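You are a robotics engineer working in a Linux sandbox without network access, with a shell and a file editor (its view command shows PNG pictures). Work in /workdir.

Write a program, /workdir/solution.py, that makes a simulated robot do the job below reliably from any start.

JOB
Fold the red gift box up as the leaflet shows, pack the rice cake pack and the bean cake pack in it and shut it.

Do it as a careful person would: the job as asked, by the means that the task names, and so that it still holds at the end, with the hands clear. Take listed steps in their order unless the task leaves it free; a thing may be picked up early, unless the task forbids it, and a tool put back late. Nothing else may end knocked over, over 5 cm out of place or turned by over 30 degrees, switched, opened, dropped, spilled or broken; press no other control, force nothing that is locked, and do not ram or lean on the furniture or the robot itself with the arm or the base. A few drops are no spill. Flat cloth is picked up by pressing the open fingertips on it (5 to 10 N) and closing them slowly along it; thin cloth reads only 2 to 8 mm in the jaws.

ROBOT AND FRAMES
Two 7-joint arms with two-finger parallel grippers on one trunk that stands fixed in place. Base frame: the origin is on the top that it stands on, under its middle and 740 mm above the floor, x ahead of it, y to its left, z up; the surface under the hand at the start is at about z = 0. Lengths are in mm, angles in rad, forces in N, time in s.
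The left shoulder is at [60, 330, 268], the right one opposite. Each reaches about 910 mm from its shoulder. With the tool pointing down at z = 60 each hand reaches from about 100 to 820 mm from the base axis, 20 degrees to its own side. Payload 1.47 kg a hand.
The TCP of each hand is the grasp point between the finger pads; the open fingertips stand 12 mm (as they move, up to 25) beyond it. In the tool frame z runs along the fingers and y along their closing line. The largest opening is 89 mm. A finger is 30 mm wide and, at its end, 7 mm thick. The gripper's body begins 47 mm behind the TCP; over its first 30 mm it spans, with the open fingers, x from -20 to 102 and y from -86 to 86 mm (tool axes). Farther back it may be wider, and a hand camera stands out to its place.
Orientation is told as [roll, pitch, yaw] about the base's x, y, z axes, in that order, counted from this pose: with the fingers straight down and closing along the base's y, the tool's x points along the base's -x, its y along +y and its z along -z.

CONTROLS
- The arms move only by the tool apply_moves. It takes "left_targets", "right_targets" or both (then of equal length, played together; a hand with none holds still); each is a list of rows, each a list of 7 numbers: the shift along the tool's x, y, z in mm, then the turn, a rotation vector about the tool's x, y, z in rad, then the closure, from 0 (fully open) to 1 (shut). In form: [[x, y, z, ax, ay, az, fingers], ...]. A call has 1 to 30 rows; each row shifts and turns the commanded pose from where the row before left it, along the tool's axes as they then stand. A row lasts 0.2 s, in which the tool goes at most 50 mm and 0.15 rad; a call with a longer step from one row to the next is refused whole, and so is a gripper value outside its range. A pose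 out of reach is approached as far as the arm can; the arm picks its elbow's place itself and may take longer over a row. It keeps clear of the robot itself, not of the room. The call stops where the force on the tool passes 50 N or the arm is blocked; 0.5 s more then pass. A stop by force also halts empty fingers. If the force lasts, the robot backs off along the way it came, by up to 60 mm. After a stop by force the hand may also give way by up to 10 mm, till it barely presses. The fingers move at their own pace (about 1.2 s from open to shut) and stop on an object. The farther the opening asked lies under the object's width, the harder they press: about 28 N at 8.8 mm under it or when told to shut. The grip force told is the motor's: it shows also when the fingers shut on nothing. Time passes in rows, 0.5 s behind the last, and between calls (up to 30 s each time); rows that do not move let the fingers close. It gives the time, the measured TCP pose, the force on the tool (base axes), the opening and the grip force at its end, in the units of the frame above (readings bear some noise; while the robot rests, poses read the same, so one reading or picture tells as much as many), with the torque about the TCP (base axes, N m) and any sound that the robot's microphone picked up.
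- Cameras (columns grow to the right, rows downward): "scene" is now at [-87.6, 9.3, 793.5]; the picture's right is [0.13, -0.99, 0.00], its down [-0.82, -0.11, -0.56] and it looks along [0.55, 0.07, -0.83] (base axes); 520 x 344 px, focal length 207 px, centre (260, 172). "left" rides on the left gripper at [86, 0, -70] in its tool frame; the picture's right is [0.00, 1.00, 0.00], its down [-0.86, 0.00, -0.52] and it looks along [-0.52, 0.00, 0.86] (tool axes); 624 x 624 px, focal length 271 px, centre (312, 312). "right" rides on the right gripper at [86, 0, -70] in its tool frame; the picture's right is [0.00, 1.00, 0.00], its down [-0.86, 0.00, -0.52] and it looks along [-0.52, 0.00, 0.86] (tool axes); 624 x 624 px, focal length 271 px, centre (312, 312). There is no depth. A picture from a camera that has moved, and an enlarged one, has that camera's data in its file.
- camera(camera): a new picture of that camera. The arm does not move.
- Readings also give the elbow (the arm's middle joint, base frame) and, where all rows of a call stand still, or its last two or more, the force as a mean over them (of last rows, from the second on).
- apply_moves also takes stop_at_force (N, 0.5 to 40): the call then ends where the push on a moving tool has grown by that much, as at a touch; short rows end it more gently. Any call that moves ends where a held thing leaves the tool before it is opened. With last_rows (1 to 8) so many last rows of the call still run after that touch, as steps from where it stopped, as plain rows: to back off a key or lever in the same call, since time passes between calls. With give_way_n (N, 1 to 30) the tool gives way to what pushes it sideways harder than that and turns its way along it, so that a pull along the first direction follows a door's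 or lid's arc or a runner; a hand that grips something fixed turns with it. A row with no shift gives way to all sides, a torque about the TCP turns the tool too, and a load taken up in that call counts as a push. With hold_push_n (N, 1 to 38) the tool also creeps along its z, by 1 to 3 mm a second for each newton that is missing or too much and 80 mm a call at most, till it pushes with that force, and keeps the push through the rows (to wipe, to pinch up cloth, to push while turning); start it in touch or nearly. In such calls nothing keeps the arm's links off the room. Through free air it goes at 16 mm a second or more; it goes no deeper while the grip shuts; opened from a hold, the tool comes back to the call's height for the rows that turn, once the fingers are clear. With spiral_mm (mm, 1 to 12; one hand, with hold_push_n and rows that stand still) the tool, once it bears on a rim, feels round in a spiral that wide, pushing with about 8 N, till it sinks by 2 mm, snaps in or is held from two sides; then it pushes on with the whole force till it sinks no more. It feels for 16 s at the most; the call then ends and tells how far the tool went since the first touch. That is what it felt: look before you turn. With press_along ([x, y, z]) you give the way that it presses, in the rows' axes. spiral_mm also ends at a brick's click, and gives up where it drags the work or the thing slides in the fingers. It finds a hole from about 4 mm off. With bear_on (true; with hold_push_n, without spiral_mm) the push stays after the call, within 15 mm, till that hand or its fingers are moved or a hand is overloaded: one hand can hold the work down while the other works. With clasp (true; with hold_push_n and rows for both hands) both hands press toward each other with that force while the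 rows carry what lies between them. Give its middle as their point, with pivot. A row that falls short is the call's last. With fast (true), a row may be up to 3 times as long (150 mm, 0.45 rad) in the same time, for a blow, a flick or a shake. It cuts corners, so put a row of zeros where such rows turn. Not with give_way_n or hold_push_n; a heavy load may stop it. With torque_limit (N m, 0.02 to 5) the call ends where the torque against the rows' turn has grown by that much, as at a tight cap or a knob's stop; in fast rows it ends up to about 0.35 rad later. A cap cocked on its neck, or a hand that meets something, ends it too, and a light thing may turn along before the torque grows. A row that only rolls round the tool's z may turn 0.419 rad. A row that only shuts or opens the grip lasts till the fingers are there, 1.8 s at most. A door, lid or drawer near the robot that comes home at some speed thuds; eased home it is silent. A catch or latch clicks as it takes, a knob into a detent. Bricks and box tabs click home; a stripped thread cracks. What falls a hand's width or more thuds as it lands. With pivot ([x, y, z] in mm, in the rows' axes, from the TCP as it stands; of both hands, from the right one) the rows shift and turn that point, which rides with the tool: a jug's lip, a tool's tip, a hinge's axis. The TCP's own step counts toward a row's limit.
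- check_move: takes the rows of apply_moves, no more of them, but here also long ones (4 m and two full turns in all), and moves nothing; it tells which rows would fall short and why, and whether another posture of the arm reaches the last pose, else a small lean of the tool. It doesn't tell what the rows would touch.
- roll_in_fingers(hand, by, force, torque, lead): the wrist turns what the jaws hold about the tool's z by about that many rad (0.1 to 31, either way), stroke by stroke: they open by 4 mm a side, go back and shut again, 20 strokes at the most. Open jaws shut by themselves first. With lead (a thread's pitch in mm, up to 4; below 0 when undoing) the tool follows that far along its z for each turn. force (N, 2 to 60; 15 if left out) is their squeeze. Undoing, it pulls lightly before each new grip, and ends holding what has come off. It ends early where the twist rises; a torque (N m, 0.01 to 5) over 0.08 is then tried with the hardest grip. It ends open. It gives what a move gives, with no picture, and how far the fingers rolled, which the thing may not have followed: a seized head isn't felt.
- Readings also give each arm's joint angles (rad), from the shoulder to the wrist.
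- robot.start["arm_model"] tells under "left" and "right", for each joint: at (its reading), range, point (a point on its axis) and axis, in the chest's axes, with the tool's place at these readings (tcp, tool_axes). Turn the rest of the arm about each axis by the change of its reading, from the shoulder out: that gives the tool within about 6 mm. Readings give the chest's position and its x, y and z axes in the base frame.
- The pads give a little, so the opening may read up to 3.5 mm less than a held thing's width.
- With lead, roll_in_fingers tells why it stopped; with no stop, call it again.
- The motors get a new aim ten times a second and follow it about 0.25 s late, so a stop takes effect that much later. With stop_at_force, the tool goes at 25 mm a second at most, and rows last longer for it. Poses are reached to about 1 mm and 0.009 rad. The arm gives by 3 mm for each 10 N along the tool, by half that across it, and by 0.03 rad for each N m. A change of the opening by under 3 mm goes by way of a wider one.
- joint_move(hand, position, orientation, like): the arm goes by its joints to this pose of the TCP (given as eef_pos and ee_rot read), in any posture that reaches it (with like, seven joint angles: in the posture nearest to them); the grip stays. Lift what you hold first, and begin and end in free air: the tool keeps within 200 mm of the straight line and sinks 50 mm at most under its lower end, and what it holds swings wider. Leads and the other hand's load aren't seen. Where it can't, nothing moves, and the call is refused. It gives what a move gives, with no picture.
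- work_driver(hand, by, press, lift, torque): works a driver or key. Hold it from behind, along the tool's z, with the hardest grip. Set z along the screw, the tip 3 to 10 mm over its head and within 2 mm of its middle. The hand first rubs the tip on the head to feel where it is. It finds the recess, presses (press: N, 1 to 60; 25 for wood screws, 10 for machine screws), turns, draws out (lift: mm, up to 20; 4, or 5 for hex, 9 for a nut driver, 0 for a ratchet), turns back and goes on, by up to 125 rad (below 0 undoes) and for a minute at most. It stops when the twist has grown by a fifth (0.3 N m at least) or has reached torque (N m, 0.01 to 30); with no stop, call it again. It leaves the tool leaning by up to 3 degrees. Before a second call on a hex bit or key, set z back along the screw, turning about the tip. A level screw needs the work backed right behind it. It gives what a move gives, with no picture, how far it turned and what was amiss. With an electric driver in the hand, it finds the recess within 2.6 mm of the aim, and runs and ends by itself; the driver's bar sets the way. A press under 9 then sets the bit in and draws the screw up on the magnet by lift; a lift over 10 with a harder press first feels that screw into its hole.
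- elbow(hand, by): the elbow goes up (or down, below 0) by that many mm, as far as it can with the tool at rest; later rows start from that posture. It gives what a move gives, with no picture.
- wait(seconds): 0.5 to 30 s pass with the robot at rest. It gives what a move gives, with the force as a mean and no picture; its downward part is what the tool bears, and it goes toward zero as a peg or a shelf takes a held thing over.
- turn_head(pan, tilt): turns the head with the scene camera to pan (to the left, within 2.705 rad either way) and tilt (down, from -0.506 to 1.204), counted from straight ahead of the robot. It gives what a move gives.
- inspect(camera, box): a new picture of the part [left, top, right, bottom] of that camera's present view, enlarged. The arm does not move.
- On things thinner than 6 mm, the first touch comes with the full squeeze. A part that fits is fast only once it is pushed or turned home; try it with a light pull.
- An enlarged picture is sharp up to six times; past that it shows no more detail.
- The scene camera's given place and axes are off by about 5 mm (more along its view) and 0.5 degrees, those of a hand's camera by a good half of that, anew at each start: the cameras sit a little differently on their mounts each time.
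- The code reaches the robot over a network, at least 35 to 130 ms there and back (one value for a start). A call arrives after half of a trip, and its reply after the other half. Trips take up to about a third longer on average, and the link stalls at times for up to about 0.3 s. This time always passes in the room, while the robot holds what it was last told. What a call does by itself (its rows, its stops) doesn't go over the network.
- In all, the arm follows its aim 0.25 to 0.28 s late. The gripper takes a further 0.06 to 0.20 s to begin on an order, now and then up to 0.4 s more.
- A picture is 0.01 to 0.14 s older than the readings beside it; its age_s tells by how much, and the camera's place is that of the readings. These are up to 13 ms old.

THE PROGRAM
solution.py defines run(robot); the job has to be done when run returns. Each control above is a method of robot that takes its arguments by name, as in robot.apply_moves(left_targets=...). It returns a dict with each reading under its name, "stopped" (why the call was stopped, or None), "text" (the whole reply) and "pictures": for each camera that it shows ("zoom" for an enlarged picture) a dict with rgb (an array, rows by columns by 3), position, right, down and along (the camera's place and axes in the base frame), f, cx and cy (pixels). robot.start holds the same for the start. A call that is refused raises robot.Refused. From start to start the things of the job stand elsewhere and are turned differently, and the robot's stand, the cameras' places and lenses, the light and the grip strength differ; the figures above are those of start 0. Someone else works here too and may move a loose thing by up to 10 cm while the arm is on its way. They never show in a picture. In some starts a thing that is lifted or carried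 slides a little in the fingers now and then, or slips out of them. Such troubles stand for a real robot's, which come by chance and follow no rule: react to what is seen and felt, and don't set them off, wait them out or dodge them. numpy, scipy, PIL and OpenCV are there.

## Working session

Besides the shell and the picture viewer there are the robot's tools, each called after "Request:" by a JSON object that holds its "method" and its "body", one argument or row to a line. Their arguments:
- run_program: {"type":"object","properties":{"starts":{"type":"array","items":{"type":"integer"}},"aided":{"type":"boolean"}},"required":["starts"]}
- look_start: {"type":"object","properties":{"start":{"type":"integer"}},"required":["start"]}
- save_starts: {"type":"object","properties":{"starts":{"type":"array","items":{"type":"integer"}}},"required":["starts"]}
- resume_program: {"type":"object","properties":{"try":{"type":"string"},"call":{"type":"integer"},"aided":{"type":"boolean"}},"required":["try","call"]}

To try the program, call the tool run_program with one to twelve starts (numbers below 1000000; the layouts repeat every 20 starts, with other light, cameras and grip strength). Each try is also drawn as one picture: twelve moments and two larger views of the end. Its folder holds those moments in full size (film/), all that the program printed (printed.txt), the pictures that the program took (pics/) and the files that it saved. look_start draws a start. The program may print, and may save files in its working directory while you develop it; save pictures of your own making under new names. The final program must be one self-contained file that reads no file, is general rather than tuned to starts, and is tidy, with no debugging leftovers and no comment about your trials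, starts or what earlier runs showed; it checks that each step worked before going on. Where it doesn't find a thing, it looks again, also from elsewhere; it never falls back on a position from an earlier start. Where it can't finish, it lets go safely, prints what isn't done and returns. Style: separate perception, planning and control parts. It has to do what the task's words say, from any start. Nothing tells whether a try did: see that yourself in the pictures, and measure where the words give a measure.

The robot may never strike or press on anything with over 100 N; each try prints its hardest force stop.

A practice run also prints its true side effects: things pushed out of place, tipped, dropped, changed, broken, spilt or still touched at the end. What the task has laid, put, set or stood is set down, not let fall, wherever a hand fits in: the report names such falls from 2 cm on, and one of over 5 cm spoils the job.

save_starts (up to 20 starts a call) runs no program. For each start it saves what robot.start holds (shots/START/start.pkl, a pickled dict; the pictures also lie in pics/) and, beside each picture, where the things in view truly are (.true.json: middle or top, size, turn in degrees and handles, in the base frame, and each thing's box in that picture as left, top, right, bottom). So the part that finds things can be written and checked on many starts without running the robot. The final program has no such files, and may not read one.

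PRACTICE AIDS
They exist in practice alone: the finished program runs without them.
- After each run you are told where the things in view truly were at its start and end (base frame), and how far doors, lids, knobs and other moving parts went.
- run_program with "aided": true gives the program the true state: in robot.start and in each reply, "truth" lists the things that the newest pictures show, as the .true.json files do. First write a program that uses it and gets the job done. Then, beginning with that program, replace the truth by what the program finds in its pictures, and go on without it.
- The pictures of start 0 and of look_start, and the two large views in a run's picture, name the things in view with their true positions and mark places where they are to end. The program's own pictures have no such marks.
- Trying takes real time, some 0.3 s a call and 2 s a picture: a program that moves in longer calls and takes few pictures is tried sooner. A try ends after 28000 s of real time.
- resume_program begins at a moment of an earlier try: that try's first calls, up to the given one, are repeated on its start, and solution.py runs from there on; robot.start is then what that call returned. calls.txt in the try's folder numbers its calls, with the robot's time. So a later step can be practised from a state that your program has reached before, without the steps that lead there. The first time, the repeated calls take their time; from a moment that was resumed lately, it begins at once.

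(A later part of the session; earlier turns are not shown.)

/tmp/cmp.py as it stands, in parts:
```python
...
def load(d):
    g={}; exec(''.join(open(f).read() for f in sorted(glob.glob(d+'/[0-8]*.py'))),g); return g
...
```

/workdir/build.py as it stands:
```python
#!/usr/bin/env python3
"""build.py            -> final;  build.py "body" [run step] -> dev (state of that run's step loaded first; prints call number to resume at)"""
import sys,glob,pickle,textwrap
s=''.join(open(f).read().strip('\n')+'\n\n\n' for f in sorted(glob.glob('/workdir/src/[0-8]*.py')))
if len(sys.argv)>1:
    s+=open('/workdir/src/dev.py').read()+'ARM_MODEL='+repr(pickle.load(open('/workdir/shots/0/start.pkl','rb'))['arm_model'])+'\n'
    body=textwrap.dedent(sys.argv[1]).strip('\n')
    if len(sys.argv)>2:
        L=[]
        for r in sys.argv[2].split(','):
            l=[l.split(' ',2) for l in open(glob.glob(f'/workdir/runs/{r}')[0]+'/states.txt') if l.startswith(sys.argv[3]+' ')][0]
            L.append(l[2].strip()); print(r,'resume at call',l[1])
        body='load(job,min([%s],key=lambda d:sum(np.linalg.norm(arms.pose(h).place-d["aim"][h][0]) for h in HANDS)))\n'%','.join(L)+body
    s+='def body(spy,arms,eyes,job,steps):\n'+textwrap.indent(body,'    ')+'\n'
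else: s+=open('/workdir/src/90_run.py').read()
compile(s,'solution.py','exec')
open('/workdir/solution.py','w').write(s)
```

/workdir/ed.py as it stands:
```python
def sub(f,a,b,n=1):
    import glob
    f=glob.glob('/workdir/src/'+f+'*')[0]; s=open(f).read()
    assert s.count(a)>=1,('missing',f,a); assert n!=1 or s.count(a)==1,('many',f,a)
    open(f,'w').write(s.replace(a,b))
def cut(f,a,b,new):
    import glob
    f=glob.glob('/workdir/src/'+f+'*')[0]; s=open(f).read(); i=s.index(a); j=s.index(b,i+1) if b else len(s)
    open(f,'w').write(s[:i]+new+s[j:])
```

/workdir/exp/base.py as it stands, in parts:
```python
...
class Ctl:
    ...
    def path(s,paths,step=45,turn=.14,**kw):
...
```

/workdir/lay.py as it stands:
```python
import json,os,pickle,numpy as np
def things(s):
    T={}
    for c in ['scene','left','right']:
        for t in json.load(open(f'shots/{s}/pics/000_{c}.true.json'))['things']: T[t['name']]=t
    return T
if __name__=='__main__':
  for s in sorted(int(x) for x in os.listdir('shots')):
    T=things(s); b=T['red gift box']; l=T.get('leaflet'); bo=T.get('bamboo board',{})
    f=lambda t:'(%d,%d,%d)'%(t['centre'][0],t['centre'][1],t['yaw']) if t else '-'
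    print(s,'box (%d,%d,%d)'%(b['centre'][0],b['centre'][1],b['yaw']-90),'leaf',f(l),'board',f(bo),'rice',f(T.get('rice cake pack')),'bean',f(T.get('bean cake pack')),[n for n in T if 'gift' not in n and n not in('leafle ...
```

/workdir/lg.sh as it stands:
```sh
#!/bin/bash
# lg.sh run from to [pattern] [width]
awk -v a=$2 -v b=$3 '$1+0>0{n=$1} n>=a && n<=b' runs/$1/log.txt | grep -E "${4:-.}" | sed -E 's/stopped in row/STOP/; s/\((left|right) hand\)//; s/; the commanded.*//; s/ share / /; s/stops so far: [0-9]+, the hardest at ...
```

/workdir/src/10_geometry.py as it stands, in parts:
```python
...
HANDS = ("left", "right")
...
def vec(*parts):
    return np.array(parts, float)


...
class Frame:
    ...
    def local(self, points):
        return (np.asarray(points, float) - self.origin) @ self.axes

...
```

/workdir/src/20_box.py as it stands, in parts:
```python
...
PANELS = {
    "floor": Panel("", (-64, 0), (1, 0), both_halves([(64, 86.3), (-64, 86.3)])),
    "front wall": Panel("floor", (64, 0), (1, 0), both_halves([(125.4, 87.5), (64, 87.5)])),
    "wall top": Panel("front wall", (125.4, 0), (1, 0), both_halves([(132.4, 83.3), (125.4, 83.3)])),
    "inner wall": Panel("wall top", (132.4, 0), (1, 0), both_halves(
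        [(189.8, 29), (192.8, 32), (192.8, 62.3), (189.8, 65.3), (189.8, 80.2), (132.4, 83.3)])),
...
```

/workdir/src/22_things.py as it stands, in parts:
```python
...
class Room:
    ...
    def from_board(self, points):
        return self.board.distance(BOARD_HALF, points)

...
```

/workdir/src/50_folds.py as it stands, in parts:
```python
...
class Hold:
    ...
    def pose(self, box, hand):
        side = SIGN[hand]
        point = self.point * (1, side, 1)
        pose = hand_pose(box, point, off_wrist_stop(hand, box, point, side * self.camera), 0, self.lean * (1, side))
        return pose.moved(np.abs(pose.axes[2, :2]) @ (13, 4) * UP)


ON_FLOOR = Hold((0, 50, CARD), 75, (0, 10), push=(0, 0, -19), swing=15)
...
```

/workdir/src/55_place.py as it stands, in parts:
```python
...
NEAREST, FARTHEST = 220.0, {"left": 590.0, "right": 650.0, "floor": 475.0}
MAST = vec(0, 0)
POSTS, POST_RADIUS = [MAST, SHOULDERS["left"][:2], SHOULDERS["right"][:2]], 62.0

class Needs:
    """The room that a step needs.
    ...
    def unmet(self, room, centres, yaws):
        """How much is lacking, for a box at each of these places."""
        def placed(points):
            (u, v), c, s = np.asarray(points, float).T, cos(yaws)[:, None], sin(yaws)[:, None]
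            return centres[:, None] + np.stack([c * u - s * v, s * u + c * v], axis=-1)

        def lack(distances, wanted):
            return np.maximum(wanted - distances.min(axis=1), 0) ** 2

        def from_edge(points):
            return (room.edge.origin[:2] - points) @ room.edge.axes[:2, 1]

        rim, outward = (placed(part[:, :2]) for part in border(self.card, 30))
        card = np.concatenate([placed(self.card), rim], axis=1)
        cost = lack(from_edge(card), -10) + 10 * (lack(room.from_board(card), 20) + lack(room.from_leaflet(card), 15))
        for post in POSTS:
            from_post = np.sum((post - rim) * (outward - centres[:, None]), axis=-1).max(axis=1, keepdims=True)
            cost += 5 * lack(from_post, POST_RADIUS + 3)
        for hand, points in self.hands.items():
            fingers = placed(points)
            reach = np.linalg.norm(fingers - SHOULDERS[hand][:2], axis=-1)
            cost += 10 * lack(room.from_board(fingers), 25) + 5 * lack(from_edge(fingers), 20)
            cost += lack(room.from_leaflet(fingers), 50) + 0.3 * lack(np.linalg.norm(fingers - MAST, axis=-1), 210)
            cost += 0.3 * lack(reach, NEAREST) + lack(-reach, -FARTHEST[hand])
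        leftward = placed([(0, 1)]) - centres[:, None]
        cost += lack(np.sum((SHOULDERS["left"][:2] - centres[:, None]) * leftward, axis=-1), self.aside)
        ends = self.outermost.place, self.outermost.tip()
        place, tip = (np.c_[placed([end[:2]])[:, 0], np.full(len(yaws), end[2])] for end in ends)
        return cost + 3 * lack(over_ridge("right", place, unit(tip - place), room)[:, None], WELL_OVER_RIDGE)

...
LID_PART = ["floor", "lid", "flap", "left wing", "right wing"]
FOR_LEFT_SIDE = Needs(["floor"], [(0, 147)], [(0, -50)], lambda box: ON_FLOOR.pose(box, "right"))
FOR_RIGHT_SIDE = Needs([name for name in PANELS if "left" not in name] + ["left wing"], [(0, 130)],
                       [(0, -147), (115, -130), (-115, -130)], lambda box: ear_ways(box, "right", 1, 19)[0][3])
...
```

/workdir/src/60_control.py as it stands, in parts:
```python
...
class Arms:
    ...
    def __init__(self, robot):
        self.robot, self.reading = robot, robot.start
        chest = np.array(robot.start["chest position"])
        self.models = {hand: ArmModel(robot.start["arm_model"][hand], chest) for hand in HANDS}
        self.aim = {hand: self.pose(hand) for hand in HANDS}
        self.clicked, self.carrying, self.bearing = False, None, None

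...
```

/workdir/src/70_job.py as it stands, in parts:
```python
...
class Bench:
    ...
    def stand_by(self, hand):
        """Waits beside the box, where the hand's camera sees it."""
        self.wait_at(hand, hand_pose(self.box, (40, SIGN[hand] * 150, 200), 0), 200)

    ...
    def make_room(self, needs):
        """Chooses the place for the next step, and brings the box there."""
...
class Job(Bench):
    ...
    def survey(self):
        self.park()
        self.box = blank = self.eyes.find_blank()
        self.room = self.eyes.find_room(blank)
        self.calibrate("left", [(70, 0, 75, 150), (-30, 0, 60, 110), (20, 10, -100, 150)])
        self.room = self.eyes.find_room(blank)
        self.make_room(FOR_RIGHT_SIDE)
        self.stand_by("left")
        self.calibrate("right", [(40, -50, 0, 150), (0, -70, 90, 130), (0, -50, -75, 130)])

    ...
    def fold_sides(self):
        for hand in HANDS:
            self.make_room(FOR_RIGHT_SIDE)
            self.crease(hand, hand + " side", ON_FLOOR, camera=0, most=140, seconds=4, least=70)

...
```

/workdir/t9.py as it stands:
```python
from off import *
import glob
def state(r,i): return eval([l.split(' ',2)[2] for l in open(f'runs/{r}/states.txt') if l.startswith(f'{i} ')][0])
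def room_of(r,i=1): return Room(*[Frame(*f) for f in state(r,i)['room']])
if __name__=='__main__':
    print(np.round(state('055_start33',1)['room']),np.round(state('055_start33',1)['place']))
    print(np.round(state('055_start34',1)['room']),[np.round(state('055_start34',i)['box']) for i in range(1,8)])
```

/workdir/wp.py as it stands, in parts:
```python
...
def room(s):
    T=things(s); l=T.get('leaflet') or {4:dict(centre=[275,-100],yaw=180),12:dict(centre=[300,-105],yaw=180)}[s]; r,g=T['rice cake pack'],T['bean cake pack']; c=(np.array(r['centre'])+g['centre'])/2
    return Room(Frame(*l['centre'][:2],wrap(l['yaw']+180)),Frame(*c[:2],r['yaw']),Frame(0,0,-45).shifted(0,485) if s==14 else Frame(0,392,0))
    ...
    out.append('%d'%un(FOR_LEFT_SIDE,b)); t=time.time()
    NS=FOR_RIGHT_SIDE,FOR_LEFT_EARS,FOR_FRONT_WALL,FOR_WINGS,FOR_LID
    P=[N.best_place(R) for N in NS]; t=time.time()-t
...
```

View /workdir/runs/063_start99/film.png

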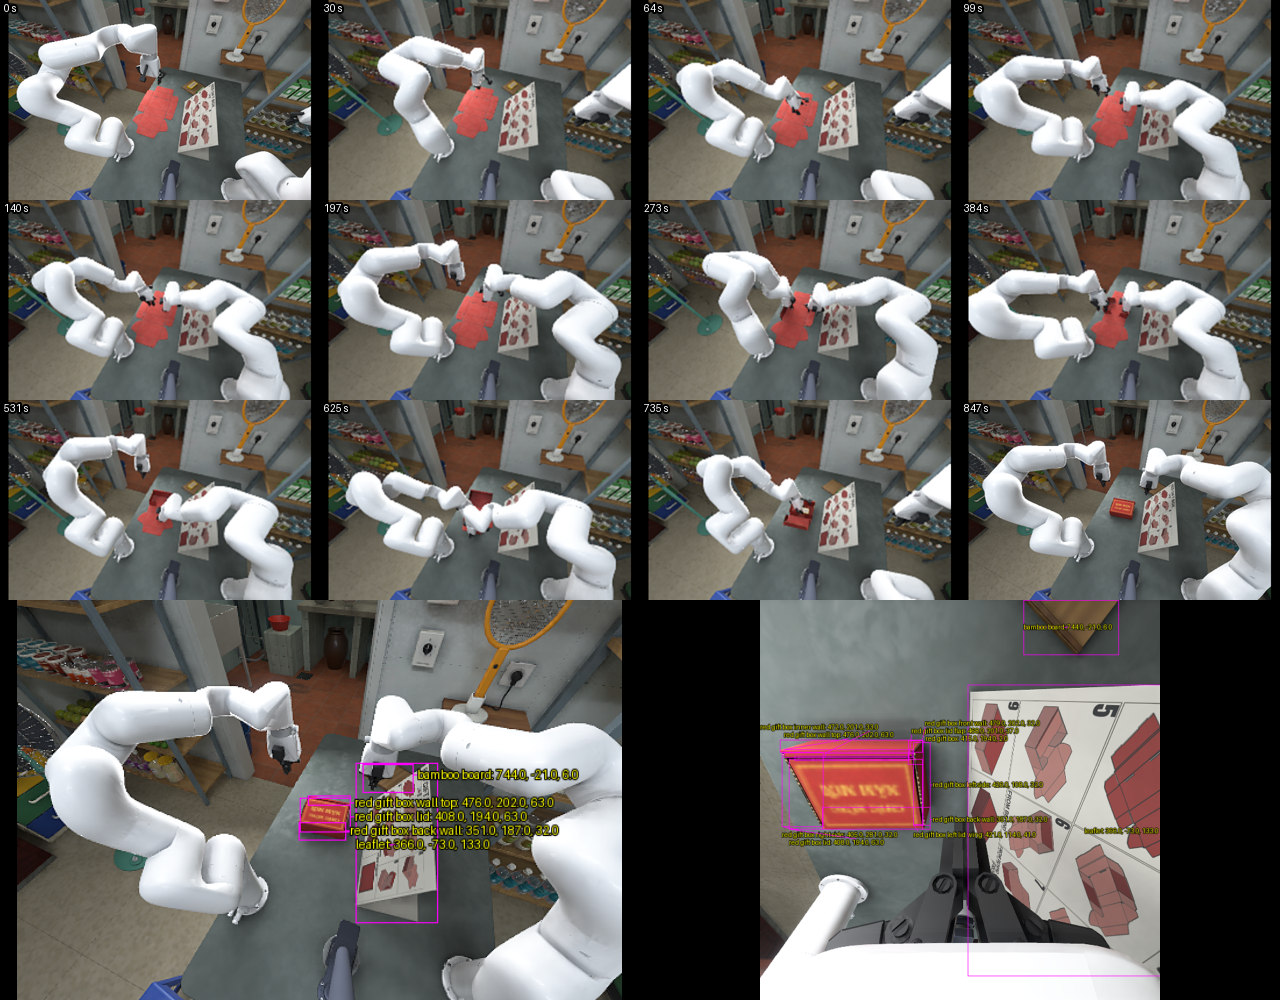

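```bash
cd /workdir && cat > inbox.py <<'E'
"""inbox.py run -> v/m.png: for each try, the hand pictures from above the open box, and the last zoom"""
import sys,glob,json,cv2,numpy as np,os
T=[]
for r in sorted(glob.glob(f'runs/{sys.argv[1]}_*'),key=lambda r:int(r.split('start')[1])):
    F=sorted(glob.glob(r+'/pics/*_left.json'),key=lambda f:int(os.path.basename(f).split('_')[0])); ims=[]
    for f in F[20:]:
        n=int(os.path.basename(f).split('_')[0]); j=json.load(open(f))
        if not os.path.exists(f'{r}/pics/{n-1:03d}_zoom.png') and abs(j['position'][2]-221)<8: ims.append(cv2.resize(cv2.imread(f[:-4]+'png')[90:400,157:467],(150,150),interpolation=cv2.INTER_AREA))
    Z=sorted(glob.glob(r+'/pics/*_zoom.png'),key=lambda f:int(os.path.basename(f).split('_')[0]))
    if not Z: continue
    n=len(ims); ims=([np.zeros((150,150,3),np.uint8)]*2+ims)[-2:]+[cv2.resize(cv2.imread(Z[-1]),(150,150),interpolation=cv2.INTER_AREA)]
    t=np.hstack(ims); cv2.putText(t,r.split('start')[1]+f' ({n})',(3,16),0,.55,(0,255,255),2); T.append(t)
T+=[0*T[0]]*(-len(T)%3)
cv2.imwrite('v/m.png',np.vstack([np.hstack(T[i:i+3]) for i in range(0,len(T),3)]))
E
python3 inbox.py 063; ls runs/063_start99/pics | wc -l; ./build.py "steps()"
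```

```text
396
```

View /workdir/v/m.png

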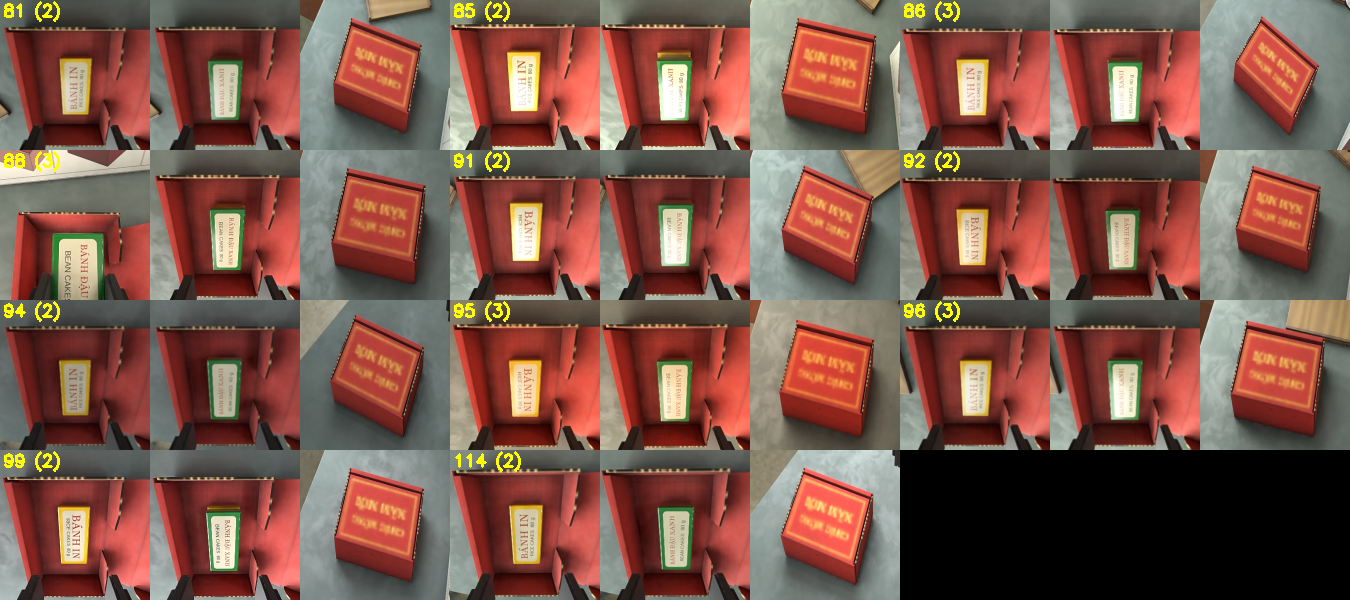

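Request:
{"method": "run_program", "body": {
  "starts": [99,119,139],
  "aided": true
}}

```text
start 99: the program ran to its end; ended at 777 s after 620 calls; force stops 0; side effects: none; picture: runs/064_start99/film.png
truly, at the start (base frame, mm): red gift box middle [472.0, 248.0, 2.0], turned 92.0 degrees; rice cake pack middle [766.0, 24.0, 17.0], turned 154.0 degrees; red gift box inside top [470.0, 248.0, 3.0], turned 92.0 degrees; bean cake pack middle [722.0, -65.0, 17.0], turned 154.0 degrees; red gift box back wall middle [377.0, 245.0, 2.0], turned to -0.0 degrees (shut 90.0, open 0.0); red gift box lid middle [288.0, 242.0, 2.0], turned to -0.0 degrees (shut 90.0, open 0.0); red gift box right back ear middle [378.0, 362.0, 2.0], turned to 0.0 degrees (shut 90.0, open 0.0); red gift box left back ear middle [385.0, 128.0, 2.0], turned to 0.0 degrees (shut 90.0, open 0.0); red gift box right side middle [468.0, 365.0, 2.0], turned to -0.0 degrees (shut 90.0, open 0.0); red gift box right lid wing middle [282.0, 346.0, 2.0], turned to 0.0 degrees (shut 90.0, open 0.0); red gift box left lid wing middle [288.0, 138.0, 2.0], turned to 0.0 degrees (shut 90.0, open 0.0); red gift box left side middle [475.0, 130.0, 2.0], turned to -0.0 degrees (shut 90.0, open 0.0); red gift box front wall middle [567.0, 250.0, 2.0], turned to -0.0 degrees (shut 90.0, open 0.0); red gift box lid flap middle [203.0, 240.0, 2.0], turned to -0.0 degrees (shut 90.0, open 0.0); red gift box right front ear middle [559.0, 367.0, 2.0], turned to -0.0 degrees (shut 90.0, open 0.0); red gift box wall top middle [600.0, 251.0, 2.0], turned to 0.0 degrees (shut 90.0, open 0.0)
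truly, at the end (base frame, mm): red gift box middle [416.0, 196.0, 2.0], turned 97.0 degrees; red gift box left lid wing middle [421.0, 114.0, 39.0], turned to 92.3 degrees (shut 90.0, open 0.0); red gift box right lid wing middle [402.0, 275.0, 40.0], turned to 93.1 degrees (shut 90.0, open 0.0); red gift box left side middle [426.0, 109.0, 32.0], turned to 89.4 degrees (shut 90.0, open 0.0); red gift box right side middle [406.0, 282.0, 32.0], turned to 89.7 degrees (shut 90.0, open 0.0); red gift box left front ear middle [483.0, 146.0, 32.0], turned to 89.6 degrees (shut 90.0, open 0.0); leaflet middle [366.0, -73.0, 133.0], turned -173.0 degrees; red gift box wall top middle [477.0, 203.0, 63.0], turned to 87.8 degrees (shut 90.0, open 0.0); red gift box lid middle [409.0, 195.0, 62.0], turned to 93.0 degrees (shut 90.0, open 0.0); red gift box left back ear middle [362.0, 131.0, 32.0], turned to 89.5 degrees (shut 90.0, open 0.0); red gift box lid flap middle [468.0, 202.0, 35.0], turned to 86.9 degrees (shut 90.0, open 0.0); red gift box inner wall middle [473.0, 202.0, 33.0], turned to 91.5 degrees (shut 90.0, open 0.0); red gift box front wall middle [480.0, 203.0, 32.0], turned to 89.5 degrees (shut 90.0, open 0.0); red gift box back wall middle [351.0, 188.0, 32.0], turned to 88.0 degrees (shut 90.0, open 0.0); bamboo board middle [744.0, -21.0, 6.0], turned 154.0 degrees
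truly, parts that move: red gift box back wall turns from 90 (shut) to 0 (open) degrees: -0 at the start, -0.9 to 90.4 on the way, 88 at the end; red gift box lid turns from 90 (shut) to 0 (open) degrees: -0 at the start, -0.1 to 93 on the way, 93 at the end; red gift box right back ear turns from 90 (shut) to 0 (open) degrees: 0 at the start, -5.1 to 159.8 on the way, 89.5 at the end; red gift box left back ear turns from 90 (shut) to 0 (open) degrees: 0 at the start, -3.6 to 156.3 on the way, 89.5 at the end; red gift box right side turns from 90 (shut) to 0 (open) degrees: -0 at the start, -0 to 137.3 on the way, 89.7 at the end; red gift box right lid wing turns from 90 (shut) to 0 (open) degrees: 0 at the start, 0 to 162.6 on the way, 93.1 at the end; red gift box left lid wing turns from 90 (shut) to 0 (open) degrees: 0 at the start, 0 to 162.2 on the way, 92.3 at the end; red gift box left side turns from 90 (shut) to 0 (open) degrees: -0 at the start, -0 to 136.5 on the way, 89.4 at the end
DONE 620

start 119: the program ran to its end; ended at 183 s after 156 calls; force stops 0; side effects: none; picture: runs/064_start119/film.png
truly, at the start (base frame, mm): red gift box middle [472.0, 247.0, 2.0], turned 92.0 degrees; rice cake pack middle [767.0, 24.0, 17.0], turned 154.0 degrees; red gift box inside top [470.0, 247.0, 3.0], turned 92.0 degrees; bean cake pack middle [722.0, -66.0, 17.0], turned 154.0 degrees; red gift box back wall middle [377.0, 245.0, 2.0], turned to -0.0 degrees (shut 90.0, open 0.0); red gift box lid middle [288.0, 242.0, 2.0], turned to -0.0 degrees (shut 90.0, open 0.0); red gift box right back ear middle [378.0, 362.0, 2.0], turned to 0.0 degrees (shut 90.0, open 0.0); red gift box left back ear middle [385.0, 128.0,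 2.0], turned to 0.0 degrees (shut 90.0, open 0.0); red gift box right lid wing middle [282.0, 346.0, 2.0], turned to 0.0 degrees (shut 90.0, open 0.0); red gift box right side middle [469.0, 365.0, 2.0], turned to -0.0 degrees (shut 90.0, open 0.0); red gift box left lid wing middle [288.0, 138.0, 2.0], turned to 0.0 degrees (shut 90.0, open 0.0); red gift box left side middle [475.0, 130.0, 2.0], turned to -0.0 degrees (shut 90.0, open 0.0); red gift box lid flap middle [203.0, 240.0, 2.0], turned to -0.0 degrees (shut 90.0, open 0.0); red gift box front wall middle [567.0, 250.0, 2.0], turned to -0.0 degrees (shut 90.0, open 0.0); red gift box right front ear middle [559.0, 367.0, 2.0], turned to -0.0 degrees (shut 90.0, open 0.0); red gift box wall top middle [600.0, 251.0, 2.0], turned to 0.0 degrees (shut 90.0, open 0.0)
truly, at the end (base frame, mm): red gift box middle [410.0, 233.0, 2.0], turned 94.0 degrees; red gift box inside top [409.0, 233.0, 3.0], turned 94.0 degrees; red gift box right side middle [403.0, 350.0, 2.0], turned to 0.0 degrees (shut 90.0, open 0.0); red gift box right back ear middle [313.0, 344.0, 2.0], turned to 0.2 degrees (shut 90.0, open 0.0); red gift box right front ear middle [493.0, 356.0, 2.0], turned to 0.0 degrees (shut 90.0, open 0.0); red gift box left side middle [418.0, 116.0, 2.0], turned to 0.2 degrees (shut 90.0, open 0.0); red gift box back wall middle [316.0, 227.0, 2.0], turned to -0.0 degrees (shut 90.0, open 0.0); red gift box front wall middle [505.0, 239.0, 2.0], turned to 0.0 degrees (shut 90.0, open 0.0); red gift box left back ear middle [328.0, 111.0, 2.0], turned to 0.1 degrees (shut 90.0, open 0.0); red gift box left front ear middle [508.0, 122.0, 2.0], turned to -0.0 degrees (shut 90.0, open 0.0); red gift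 box wall top middle [539.0, 241.0, 2.0], turned to -0.0 degrees (shut 90.0, open 0.0); red gift box inner wall middle [572.0, 243.0, 2.0], turned to -0.0 degrees (shut 90.0, open 0.0); red gift box right lid wing middle [217.0, 325.0, 2.0], turned to 0.0 degrees (shut 90.0, open 0.0); red gift box lid middle [226.0, 222.0, 2.0], turned to -0.0 degrees (shut 90.0, open 0.0); red gift box left lid wing middle [230.0, 118.0, 2.0], turned to 0.0 degrees (shut 90.0, open 0.0); leaflet middle [366.0, -73.0, 133.0], turned -173.0 degrees
truly, parts that move: red gift box back wall turns from 90 (shut) to 0 (open) degrees: -0 at the start, -0 to 0.1 on the way, -0 at the end; red gift box lid turns from 90 (shut) to 0 (open) degrees: -0 at the start, -0 to -0 on the way, -0 at the end; red gift box right back ear turns from 90 (shut) to 0 (open) degrees: 0 at the start, 0 to 0.2 on the way, 0.2 at the end; red gift box left back ear turns from 90 (shut) to 0 (open) degrees: 0 at the start, 0 to 0.1 on the way, 0.1 at the end; red gift box right lid wing turns from 90 (shut) to 0 (open) degrees: 0 at the start, 0 to 0 on the way, 0 at the end; red gift box right side turns from 90 (shut) to 0 (open) degrees: -0 at the start, -0 to 0.2 on the way, 0 at the end; red gift box left lid wing turns from 90 (shut) to 0 (open) degrees: 0 at the start, 0 to 0 on the way, 0 at the end; red gift box left side turns from 90 (shut) to 0 (open) degrees: -0 at the start, -0 to 0.2 on the way, 0.2 at the end
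FAILED 156 154:the step does not have its effect

start 139: the program ran to its end; ended at 195 s after 163 calls; force stops 0; side effects: none; picture: runs/064_start139/film.png
truly, at the start (base frame, mm): red gift box middle [472.0, 247.0, 2.0], turned 92.0 degrees; rice cake pack middle [767.0, 24.0, 17.0], turned 154.0 degrees; red gift box inside top [470.0, 247.0, 3.0], turned 92.0 degrees; bean cake pack middle [722.0, -66.0, 17.0], turned 154.0 degrees; red gift box right back ear middle [378.0, 362.0, 2.0], turned to 0.0 degrees (shut 90.0, open 0.0); red gift box right side middle [469.0, 365.0, 2.0], turned to -0.0 degrees (shut 90.0, open 0.0); red gift box back wall middle [377.0, 245.0, 2.0], turned to -0.0 degrees (shut 90.0, open 0.0); red gift box right lid wing middle [282.0, 346.0, 2.0], turned to 0.0 degrees (shut 90.0, open 0.0); red gift box lid middle [288.0, 242.0, 2.0], turned to -0.0 degrees (shut 90.0, open 0.0); red gift box right front ear middle [559.0, 367.0, 2.0], turned to -0.0 degrees (shut 90.0, open 0.0); red gift box front wall middle [567.0, 250.0, 2.0], turned to -0.0 degrees (shut 90.0, open 0.0); red gift box left back ear middle [385.0, 128.0, 2.0], turned to 0.0 degrees (shut 90.0, open 0.0); red gift box lid flap middle [203.0, 240.0, 2.0], turned to -0.0 degrees (shut 90.0, open 0.0); red gift box left side middle [475.0, 130.0, 2.0], turned to -0.0 degrees (shut 90.0, open 0.0); red gift box wall top middle [600.0, 251.0, 2.0], turned to 0.0 degrees (shut 90.0, open 0.0); red gift box left lid wing middle [288.0, 138.0, 2.0], turned to 0.0 degrees (shut 90.0, open 0.0)
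truly, at the end (base frame, mm): red gift box middle [412.0, 233.0, 2.0], turned 93.0 degrees; red gift box inside top [411.0, 233.0, 3.0], turned 93.0 degrees; red gift box right side middle [405.0, 350.0, 2.0], turned to 0.0 degrees (shut 90.0, open 0.0); red gift box right front ear middle [495.0, 355.0, 2.0], turned to 0.0 degrees (shut 90.0, open 0.0); red gift box right back ear middle [315.0, 344.0, 2.0], turned to 0.2 degrees (shut 90.0, open 0.0); red gift box left side middle [419.0, 116.0, 2.0], turned to 0.1 degrees (shut 90.0, open 0.0); red gift box front wall middle [507.0, 238.0, 2.0], turned to 0.0 degrees (shut 90.0, open 0.0); red gift box back wall middle [318.0, 227.0, 2.0], turned to 0.0 degrees (shut 90.0, open 0.0); red gift box left front ear middle [509.0, 121.0, 2.0], turned to 0.1 degrees (shut 90.0, open 0.0); red gift box left back ear middle [329.0, 110.0, 2.0], turned to 0.1 degrees (shut 90.0, open 0.0); red gift box wall top middle [541.0, 240.0, 2.0], turned to -0.0 degrees (shut 90.0, open 0.0); red gift box inner wall middle [574.0, 242.0, 2.0], turned to -0.0 degrees (shut 90.0, open 0.0); red gift box right lid wing middle [219.0, 325.0, 2.0], turned to 0.1 degrees (shut 90.0, open 0.0); red gift box lid middle [228.0, 222.0, 2.0], turned to -0.0 degrees (shut 90.0, open 0.0); red gift box left lid wing middle [232.0, 118.0, 2.0], turned to 0.0 degrees (shut 90.0, open 0.0); leaflet middle [366.0, -73.0, 133.0], turned -173.0 degrees
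truly, parts that move: red gift box right back ear turns from 90 (shut) to 0 (open) degrees: 0 at the start, 0 to 0.2 on the way, 0.2 at the end; red gift box right side turns from 90 (shut) to 0 (open) degrees: -0 at the start, -0 to 0.3 on the way, 0 at the end; red gift box back wall turns from 90 (shut) to 0 (open) degrees: -0 at the start, -0 to 0.1 on the way, 0 at the end; red gift box right lid wing turns from 90 (shut) to 0 (open) degrees: 0 at the start, 0 to 0.2 on the way, 0.1 at the end; red gift box lid turns from 90 (shut) to 0 (open) degrees: -0 at the start, -0 to -0 on the way, -0 at the end; red gift box right front ear turns from 90 (shut) to 0 (open) degrees: -0 at the start, -0 to -0 on the way, 0 at the end; red gift box front wall turns from 90 (shut) to 0 (open) degrees: -0 at the start, -0 to -0 on the way, 0 at the end; red gift box left back ear turns from 90 (shut) to 0 (open) degrees: 0 at the start, 0 to 0.1 on the way, 0.1 at the end
FAILED 163 161:the step does not have its effect
```

```bash
cd /workdir; ./lg.sh 064_start119 25 160 "drag|LOOK|STEP|box=|TROUBLE" 130; export OMP_NUM_THREADS=1; python3 - <<'E'
from t9 import *
for r in ['064_start99','064_start119','064_start139','062_start59']:
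    try: s=state(r,1)
    except Exception as e: print(r,e); continue
    print(r,np.round(s['room']).tolist(),np.round(s['place']),np.round(s['box']))
E
```

```text
LOOK err -0.4,0.1,-0.5  0.58 
31 37 drag L 453,222,27 w84 F0,0,0 o0 e33 
36 43 drag L 380,204,22 w84 F3,1,5 o0 e28 box=427,237,2,y2,t0
LOOK err -0.5,-0.5,0.2  0.53 
LOOK err -0.1,-0.4,0.2  0.58 
46 48 drag L 410,212,27 w84 F0,0,-1 o0 e28 
51 54 drag L 382,205,22 w85 F3,1,7 o0 e26 box=411,233,2,y4,t0
52 55 rise L 384,205,75 w84 F0,-1,-1 o0 e28 box=410,233,2,y4,t0
LOOK err -0.0,-0.1,-0.5  0.55 
LOOK err 1.1,0.8,-0.5  0.66 
STEP 1 69 folding the sides up
LOOK err 0.8,1.1,-0.5  0.66 
LOOK err 0.7,1.1,-0.5  0.58 
94 100 bend L 407,289,62 w26 F0,0,0 o18 e29 box=410,234,2,y4,t0
LOOK err 0.6,0.1,-0.5 left side 0/0 0.59 
101 109 rise L 401,359,153 w32 F0,0,1 o18 e34 box=411,234,2,y4,t0
LOOK err -0.5,0.2,-0.5  0.57 
LOOK err -0.2,0.2,-0.4 left side 0/0 0.59 
LOOK err -0.4,0.2,-0.4  0.58 
LOOK err -0.3,0.2,-0.4 left side 0/0 0.60 
LOOK err -0.3,0.2,-0.4  0.58 
LOOK err -0.2,0.1,-0.4 left side 0/0 0.60 
TROUBLE the step does not have its effect
156 183 rise R 413,180,167 w0 F0,0,0 o0 e8 c167u box=410,233,2,y4,t0
064_start99 [[373.0, -70.0, 6.0], [745.0, -23.0, -25.0], [471.0, 393.0, -1.0]] [395. 229.   6.] [414. 232.   3.]
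064_start119 [[371.0, -69.0, 6.0], [780.0, 52.0, -29.0], [459.0, 388.0, -1.0]] [396. 230.   6.] [411. 234.   4.]
064_start139 [[374.0, -71.0, 6.0], [745.0, -25.0, -25.0], [467.0, 389.0, -1.0]] [396. 228.   6.] [412. 232.   3.]
062_start59 [[373.0, -71.0, 7.0], [743.0, -18.0, -27.0], [465.0, 391.0, -1.0]] [394. 229.   7.] [411. 235.   4.]
```

```bash
cd /workdir; ./lg.sh 064_start119 80 116 . 130; echo; ./lg.sh 064_start99 80 125 "prise|press|bend|LOOK" 130;
```

```text
80 83 press R 414,181,29 w0 F-2,-1,16 o1 e9 c136u 
81 84 press R 414,181,29 w0 F-3,-3,18 o0 e9 c136u 
82 85 press R 414,181,29 w0 F-1,-2,18 o0 e9 c136u 
83 86 bear R 414,181,29 w0 F-2,0,18 o-1 e9 c136u 
84 87 joint_move L 404,352,151 w0 F0,0,-1 o18 e31 
85 88 hover L 403,352,152 w54 F0,0,0 o18 e31 
LOOK err 0.7,1.1,-0.5  0.58 
89 90 prise_up L 404,363,34 w54 F0,0,0 o19 e15 
90 92 prise_up L 404,362,24 w57 F-1,13,-3 o19 e14 
91 94 prise_up L 404,334,71 w54 F0,-1,0 o19 e19 
92 95 prise_up L 404,363,70 w54 F0,0,0 o18 e20 
93 97 bend L 402,368,29 w54 F1,-1,0 o19 e14 
94 100 bend L 407,289,62 w26 F0,0,0 o18 e29 box=410,234,2,y4,t0
95 104 bend L 407,289,62 w26 F0,0,0 o19 e29 
96 106 bend L 403,361,92 w32 F0,0,0 o19 e29 
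97 107 rise L 401,360,123 w32 F-1,0,0 o18 e32 
LOOK err 0.6,0.1,-0.5 left side 0/0 0.59 
101 109 rise L 401,359,153 w32 F0,0,1 o18 e34 box=411,234,2,y4,t0
102 110 joint_move L 403,352,152 w32 F0,0,-1 o19 e30 
103 112 hover L 403,352,152 w55 F0,0,0 o18 e30 
LOOK err -0.5,0.2,-0.5  0.57 
107 113 prise_up L 404,363,33 w55 F0,-1,-1 o19 e13 
108 115 prise_up L 404,362,24 w57 F0,13,-2 o17 e13 
109 118 prise_up L 404,333,70 w55 F0,0,0 o18 e17 
110 119 prise_up L 403,363,70 w55 F0,0,-1 o18 e18 
111 120 bend L 402,367,29 w55 F-1,0,1 o18 e13 
112 124 bend L 407,288,63 w27 F0,1,0 o18 e27 
113 128 bend L 407,288,63 w27 F-1,-1,0 o18 e27 
114 130 bend L 403,360,93 w31 F0,0,0 o18 e27 
115 131 rise L 403,360,124 w31 F0,0,0 o17 e31 
LOOK err -0.2,0.2,-0.4 left side 0/0 0.59 

80 89 press R 418,179,29 w0 F-2,-3,16 o0 e9 c135u 
81 90 press R 418,179,29 w0 F-2,-2,16 o0 e9 c136u 
82 91 press R 418,179,29 w0 F-2,-4,18 o0 e9 c135u 
83 92 press R 418,179,29 w0 F-2,-1,18 o0 e9 c136u 
LOOK err 0.1,-0.4,0.4  0.51 
90 98 prise_up L 407,362,34 w55 F-1,0,0 o17 e15 
91 99 prise_up L 407,362,24 w57 F-2,13,-2 o18 e14 
92 102 prise_up L 409,333,71 w55 F0,1,1 o18 e18 
93 103 prise_up L 407,362,70 w55 F1,-1,0 o17 e19 
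94 105 bend L 406,368,30 w55 F0,0,-1 o18 e14 
95 108 bend L 410,289,63 w27 F0,-1,0 o17 e28 
96 112 bend L 410,289,63 w27 F0,0,0 o18 e28 
97 114 bend L 406,360,93 w32 F0,0,0 o18 e28 
LOOK err 0.1,-0.4,0.4 left side -0/0 0.51 
LOOK err 0.2,-0.3,0.4  0.50 
108 122 prise_up L 407,362,35 w55 F-1,-1,0 o17 e15 
109 124 prise_up L 408,355,25 w55 F0,0,2 o18 e14 box=413,234,2,y3,t0
110 124 press L 408,354,24 w56 F1,6,1 o17 e14 
111 125 press L 408,354,24 w56 F0,7,2 o18 e14 
112 126 press L 408,354,24 w56 F-1,7,3 o18 e14 
113 127 press L 408,354,24 w57 F-1,8,2 o18 e14 box=414,234,2,y3,t0
114 130 prise_up L 409,331,72 w56 F0,7,4 o19 e17 sL=51 box=413,233,2,y4,t0
115 131 prise_up L 406,357,71 w55 F1,0,0 o19 e19 sL=21
116 132 bend L 406,360,30 w55 F0,0,0 o18 e13 
117 136 bend L 411,281,64 w27 F-1,3,5 o19 e28 beL=-3 sL=137 feL=-3
118 140 bend L 412,281,64 w27 F0,2,4 o19 e28 beL=-5 feL=-5
119 142 bend L 406,353,93 w32 F1,0,0 o18 e28 beL=-1 sL=79 feL=-1
LOOK err 1.2,-0.4,-0.5 left side 79/79 0.56 
```

```bash
cd /workdir && ls runs/064_start119/pics | grep -E "^(08|09|10).*left.png" | tr '\n' ' '; python3 - <<'E'
import cv2,numpy as np,glob
a=cv2.imread(sorted(glob.glob('/workdir/runs/064_start119/pics/10*_left.png'))[0]); b=cv2.imread(sorted(glob.glob('/workdir/runs/064_start119/pics/10*_zoom.png'))[0])
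cv2.imwrite('/workdir/v/m.png',np.hstack([a,cv2.resize(b,(int(b.shape[1]*624/b.shape[0]),624))]))
E
```

```text
080_left.png 084_left.png 101_left.png 
```

View /workdir/v/m.png

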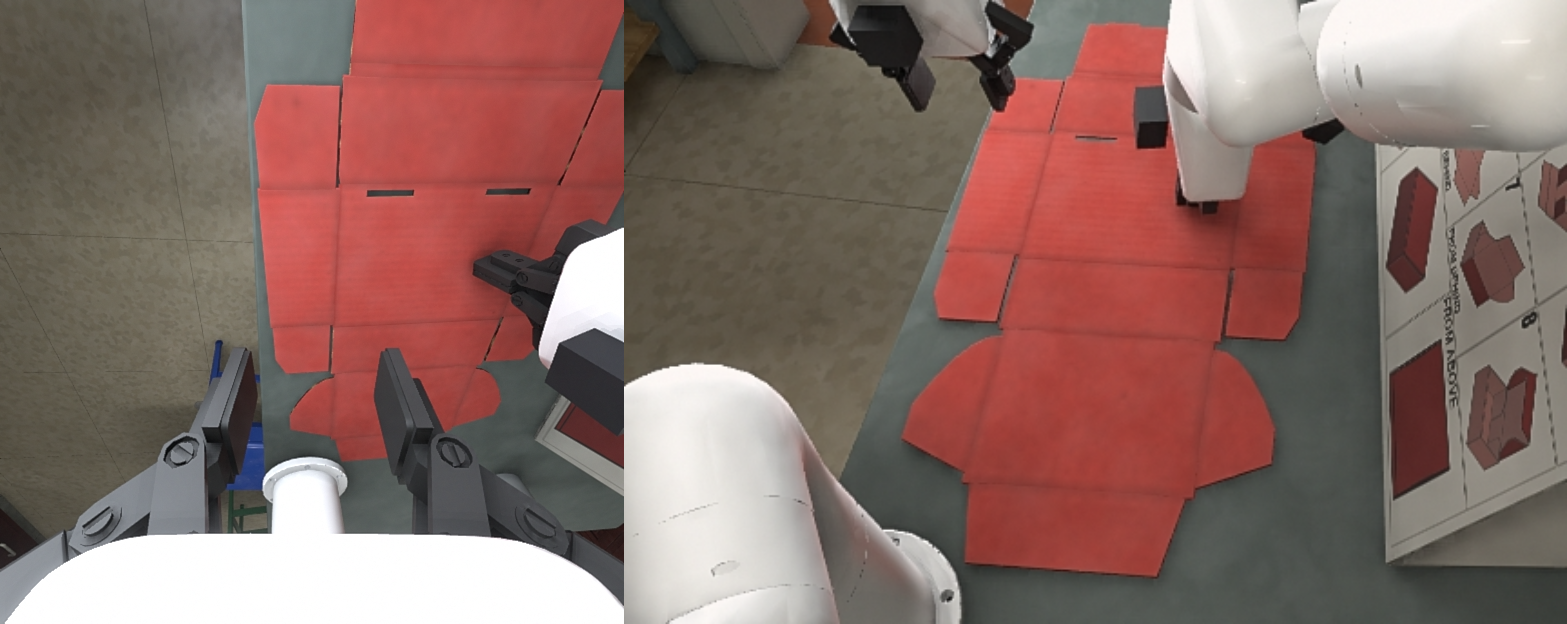

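```bash
cd /workdir && cat > tl.py <<'E'
"""tl.py run -> the hands' places at each look of a try"""
import sys,glob,json,os,numpy as np
r='runs/'+sys.argv[1]; out=[]
for f in sorted(glob.glob(r+'/pics/*_right.json'),key=lambda f:int(os.path.basename(f).split('_')[0])):
    n=int(os.path.basename(f).split('_')[0]); g=f'{r}/pics/{n-1:03d}_left.json'
    if not os.path.exists(g): continue
    P=[]
    for j in map(json.load,map(open,(g,f))):
        d,a=np.array(j['down']),np.array(j['along']); x=-.86*d-.52*a; z=-.52*d+.86*a; P.append(np.array(j['position'])-86*x+70*z)
    out.append('%d:L%d,%d,%d R%d,%d,%d'%(n,*np.concatenate(P)//10))
print(' | '.join(out))
E
python3 tl.py 063_start99; cat runs/063_start99/pics/009_zoom.json | tr -d ' \n' | head -c 400
```

```text
27:L49,26,17 R30,-30,33 | 34:L45,22,9 R30,-30,33 | 47:L38,20,7 R30,-30,33 | 52:L41,21,9 R30,-30,33 | 69:L38,20,7 R30,-30,33 | 86:L44,38,22 R41,18,15 | 90:L44,38,22 R41,17,15 | 122:L40,36,12 R41,17,2 | 129:L40,35,15 R41,17,2 | 143:L40,36,12 R41,17,2 | 150:L40,35,15 R41,17,2 | 160:L40,36,14 R42,17,15 | 169:L39,20,9 R30,-30,33 | 182:L37,20,7 R30,-30,33 | 192:L43,38,22 R41,17,15 | 207:L39,35,15 R41,17,2 | 225:L39,35,12 R41,17,2 | 234:L40,28,15 R45,8,22 | 250:L40,28,2 R41,11,15 | 268:L40,28,2 R41,11,12 | 274:L40,28,2 R53,11,10 | 282:L40,28,2 R50,15,11 | 288:L40,28,2 R30,10,10 | 296:L40,28,2 R32,14,11 | 305:L43,38,22 R41,17,15 | 322:L51,36,10 R41,17,2 | 330:L49,32,11 R41,17,2 | 339:L29,34,10 R41,17,2 | 357:L43,38,22 R38,14,14 | 367:L56,23,14 R38,14,4 | 385:L44,32,8 R38,14,4 | 436:L46,29,15 R46,16,18 | 444:L40,31,15 R46,8,22 | 452:L48,32,15 R46,8,22 | 459:L52,38,22 R32,18,15 | 477:L58,27,15 R32,18,2 | 491:L52,38,22 R32,18,2 | 496:L28,31,18 R32,18,2 | 511:L28,33,12 R32,18,2 | 520:L32,24,18 R55,8,22 | 530:L32,24,2 R23,19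,18 | 547:L32,24,2 R22,19,12 | 553:L32,24,2 R31,10,18 | 572:L32,24,2 R31,8,12 | 580:L41,31,21 R55,8,22 | 586:L52,32,15 R55,8,22 | 592:L49,32,21 R55,8,22 | 601:L40,28,22 R55,8,22 | 626:L40,20,10 R30,-30,33 | 635:L40,20,14 R30,-30,33 | 660:L40,20,10 R30,-30,33 | 669:L40,20,14 R30,-30,33 | 679:L49,25,21 R47,4,22 | 689:L49,25,7 R47,4,22 | 714:L43,34,22 R47,4,22
{"position":[-86.7,27.8,800.1],"right":[0.3546,-0.935,0.0],"down":[-0.726,-0.2753,-0.6301],"along":[0.5892,0.2235,-0.7765],"f":711.5,"cx":289.5,"cy":97.3,"age_s":0.024}
```

```bash
cd /workdir && export OMP_NUM_THREADS=1 OPENBLAS_NUM_THREADS=1 && cat > e1.py <<'E'
from ed import *
sub('55','''            cost += 10 * lack(room.from_board(fingers), 25) + 5 * lack(from_edge(fingers), 20)
''','''            cost += 10 * lack(room.from_board(fingers), 25) + 5 * lack(from_edge(fingers), ON_TABLE)
''')
sub('55','''MAST = vec(0, 0)
''','''# A finger that comes down beside the card must find the table there, or it catches on the table's edge.
ON_TABLE = 33.0
MAST = vec(0, 0)
''')
sub('55','''FOR_LEFT_SIDE = ''','''FOR_BLANK = Needs(list(PANELS), [(0, 160)], [(0, -50)], lambda box: ON_FLOOR.pose(box, "right"))
FOR_LEFT_SIDE = ''')
sub('70','''        self.make_room(FOR_RIGHT_SIDE)
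        self.stand_by("left")
''','''        self.make_room(FOR_BLANK)
        self.stand_by("left")
''')
sub('70','''        for hand in HANDS:
            self.make_room(FOR_RIGHT_SIDE)
''','''        for hand, needs in (("left", FOR_BLANK), ("right", FOR_RIGHT_SIDE)):
            self.make_room(needs)
''')
E
python3 e1.py; sed -i 's/NS=FOR_RIGHT_SIDE,FOR_LEFT_EARS,FOR_FRONT_WALL,FOR_WINGS,FOR_LID/NS=FOR_RIGHT_SIDE,FOR_LEFT_EARS,FOR_FRONT_WALL,FOR_WINGS,FOR_LID,FOR_BLANK/' wp.py; python3 wp.py | cut -d'|' -f1-8 | head -19 > /tmp/c.txt; cat /tmp/c.txt; cut -d'|' -f1,3-7 /tmp/b.txt | head -19 | diff - <(cut -d'|' -f1,3-7 /tmp/c.txt) | grep '^<'; python3 - <<'E'
from t9 import *
o=[]
for r in sorted(glob.glob('runs/06[124]*')):
    R=room_of(r[5:]); s=int(r.split('start')[1]); p=vec(400,388.5,0) if s%20!=14 else vec(400,280,0)
    o.append('%d:%.0f'%(s,-R.edge.local(p)[1]))
print(*o)
E
```

```text
0|72|324,187,13:14|337,146,-2:0|331,158,4:8|468,196,-5:0|432,177,1:0|337,164,1:0
1|0|319,216,21:17|337,152,0:21|315,191,15:9|452,206,-3:167|411,196,6:6|334,187,12:15
2|0|414,189,1:0|414,183,1:0|414,183,1:0|486,184,1:0|432,177,1:0|414,183,1:0
3|0|370,179,-2:0|370,179,-2:0|352,167,-2:0|478,169,-2:0|442,170,-2:0|370,179,-2:0
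4|0|370,195,3:0|370,189,0:0|364,183,0:0|484,189,0:0|442,183,0:3|370,189,0:0
5|119|316,201,18:4|371,203,12:0|376,211,15:0|502,251,12:5|410,152,-3:65|371,203,15:0
6|1172|444,159,-8:0|443,153,-8:0|408,158,-8:0|461,151,-8:0|443,153,-5:0|443,153,-8:0
7|0|380,228,8:0|398,217,5:0|398,217,5:0|471,207,-4:1|423,194,5:0|351,197,11:0
8|0|399,174,7:0|400,168,7:0|400,168,7:0|495,180,7:0|419,158,-2:1|400,168,7:0
9|0|401,204,5:0|402,198,5:0|390,197,5:0|491,206,5:1|415,187,5:1|402,198,5:0
10|0|418,212,0:0|418,206,0:0|418,206,0:0|484,206,0:0|436,188,3:0|418,194,0:0
11|23|342,175,3:7|325,128,-9:0|342,175,3:7|454,157,-9:5|448,152,-6:0|319,135,-6:12
12|0|418,190,0:0|418,184,0:0|418,184,0:0|484,184,0:0|442,178,0:0|418,184,0:0
14|0|393,-7,-47:0|377,1,-47:0|331,49,-47:0|406,4,-53:47|415,12,-26:77|389,-11,-47:0
15|0|433,204,-4:0|432,198,-4:0|420,199,-4:0|474,195,-4:0|449,179,-1:0|432,198,-4:0
16|0|334,181,7:220|333,151,-2:15|327,157,1:97|466,176,-5:11|442,183,1:0|333,163,1:7
17|0|352,180,2:0|343,157,-4:0|343,157,-4:0|465,160,-7:0|451,150,-7:0|343,157,-4:0
18|0|381,200,2:0|381,200,2:0|381,200,2:0|489,198,2:0|435,184,2:0|375,194,2:0
19|6881|393,227,7:0|394,215,7:0|393,221,7:0|495,233,7:1|408,199,7:10|366,199,7:0
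< 5|316,201,18:4|376,211,15:1|376,211,15:0|502,251,12:5|410,152,-3:65
< 14|393,-7,-47:0|377,1,-47:0|331,49,-47:0|415,12,-53:0|415,12,-26:77
< 19|393,227,7:0|393,221,7:0|393,221,7:0|495,233,7:1|408,199,7:10
41:-0 46:-2 48:-1 52:0 53:-3 54:6 56:-3 59:3 54:5 59:4 60:-0 62:-1 63:-3 64:-2 65:-0 67:1 69:5 70:-0 77:-2 78:-3 119:1 139:1 99:6
```

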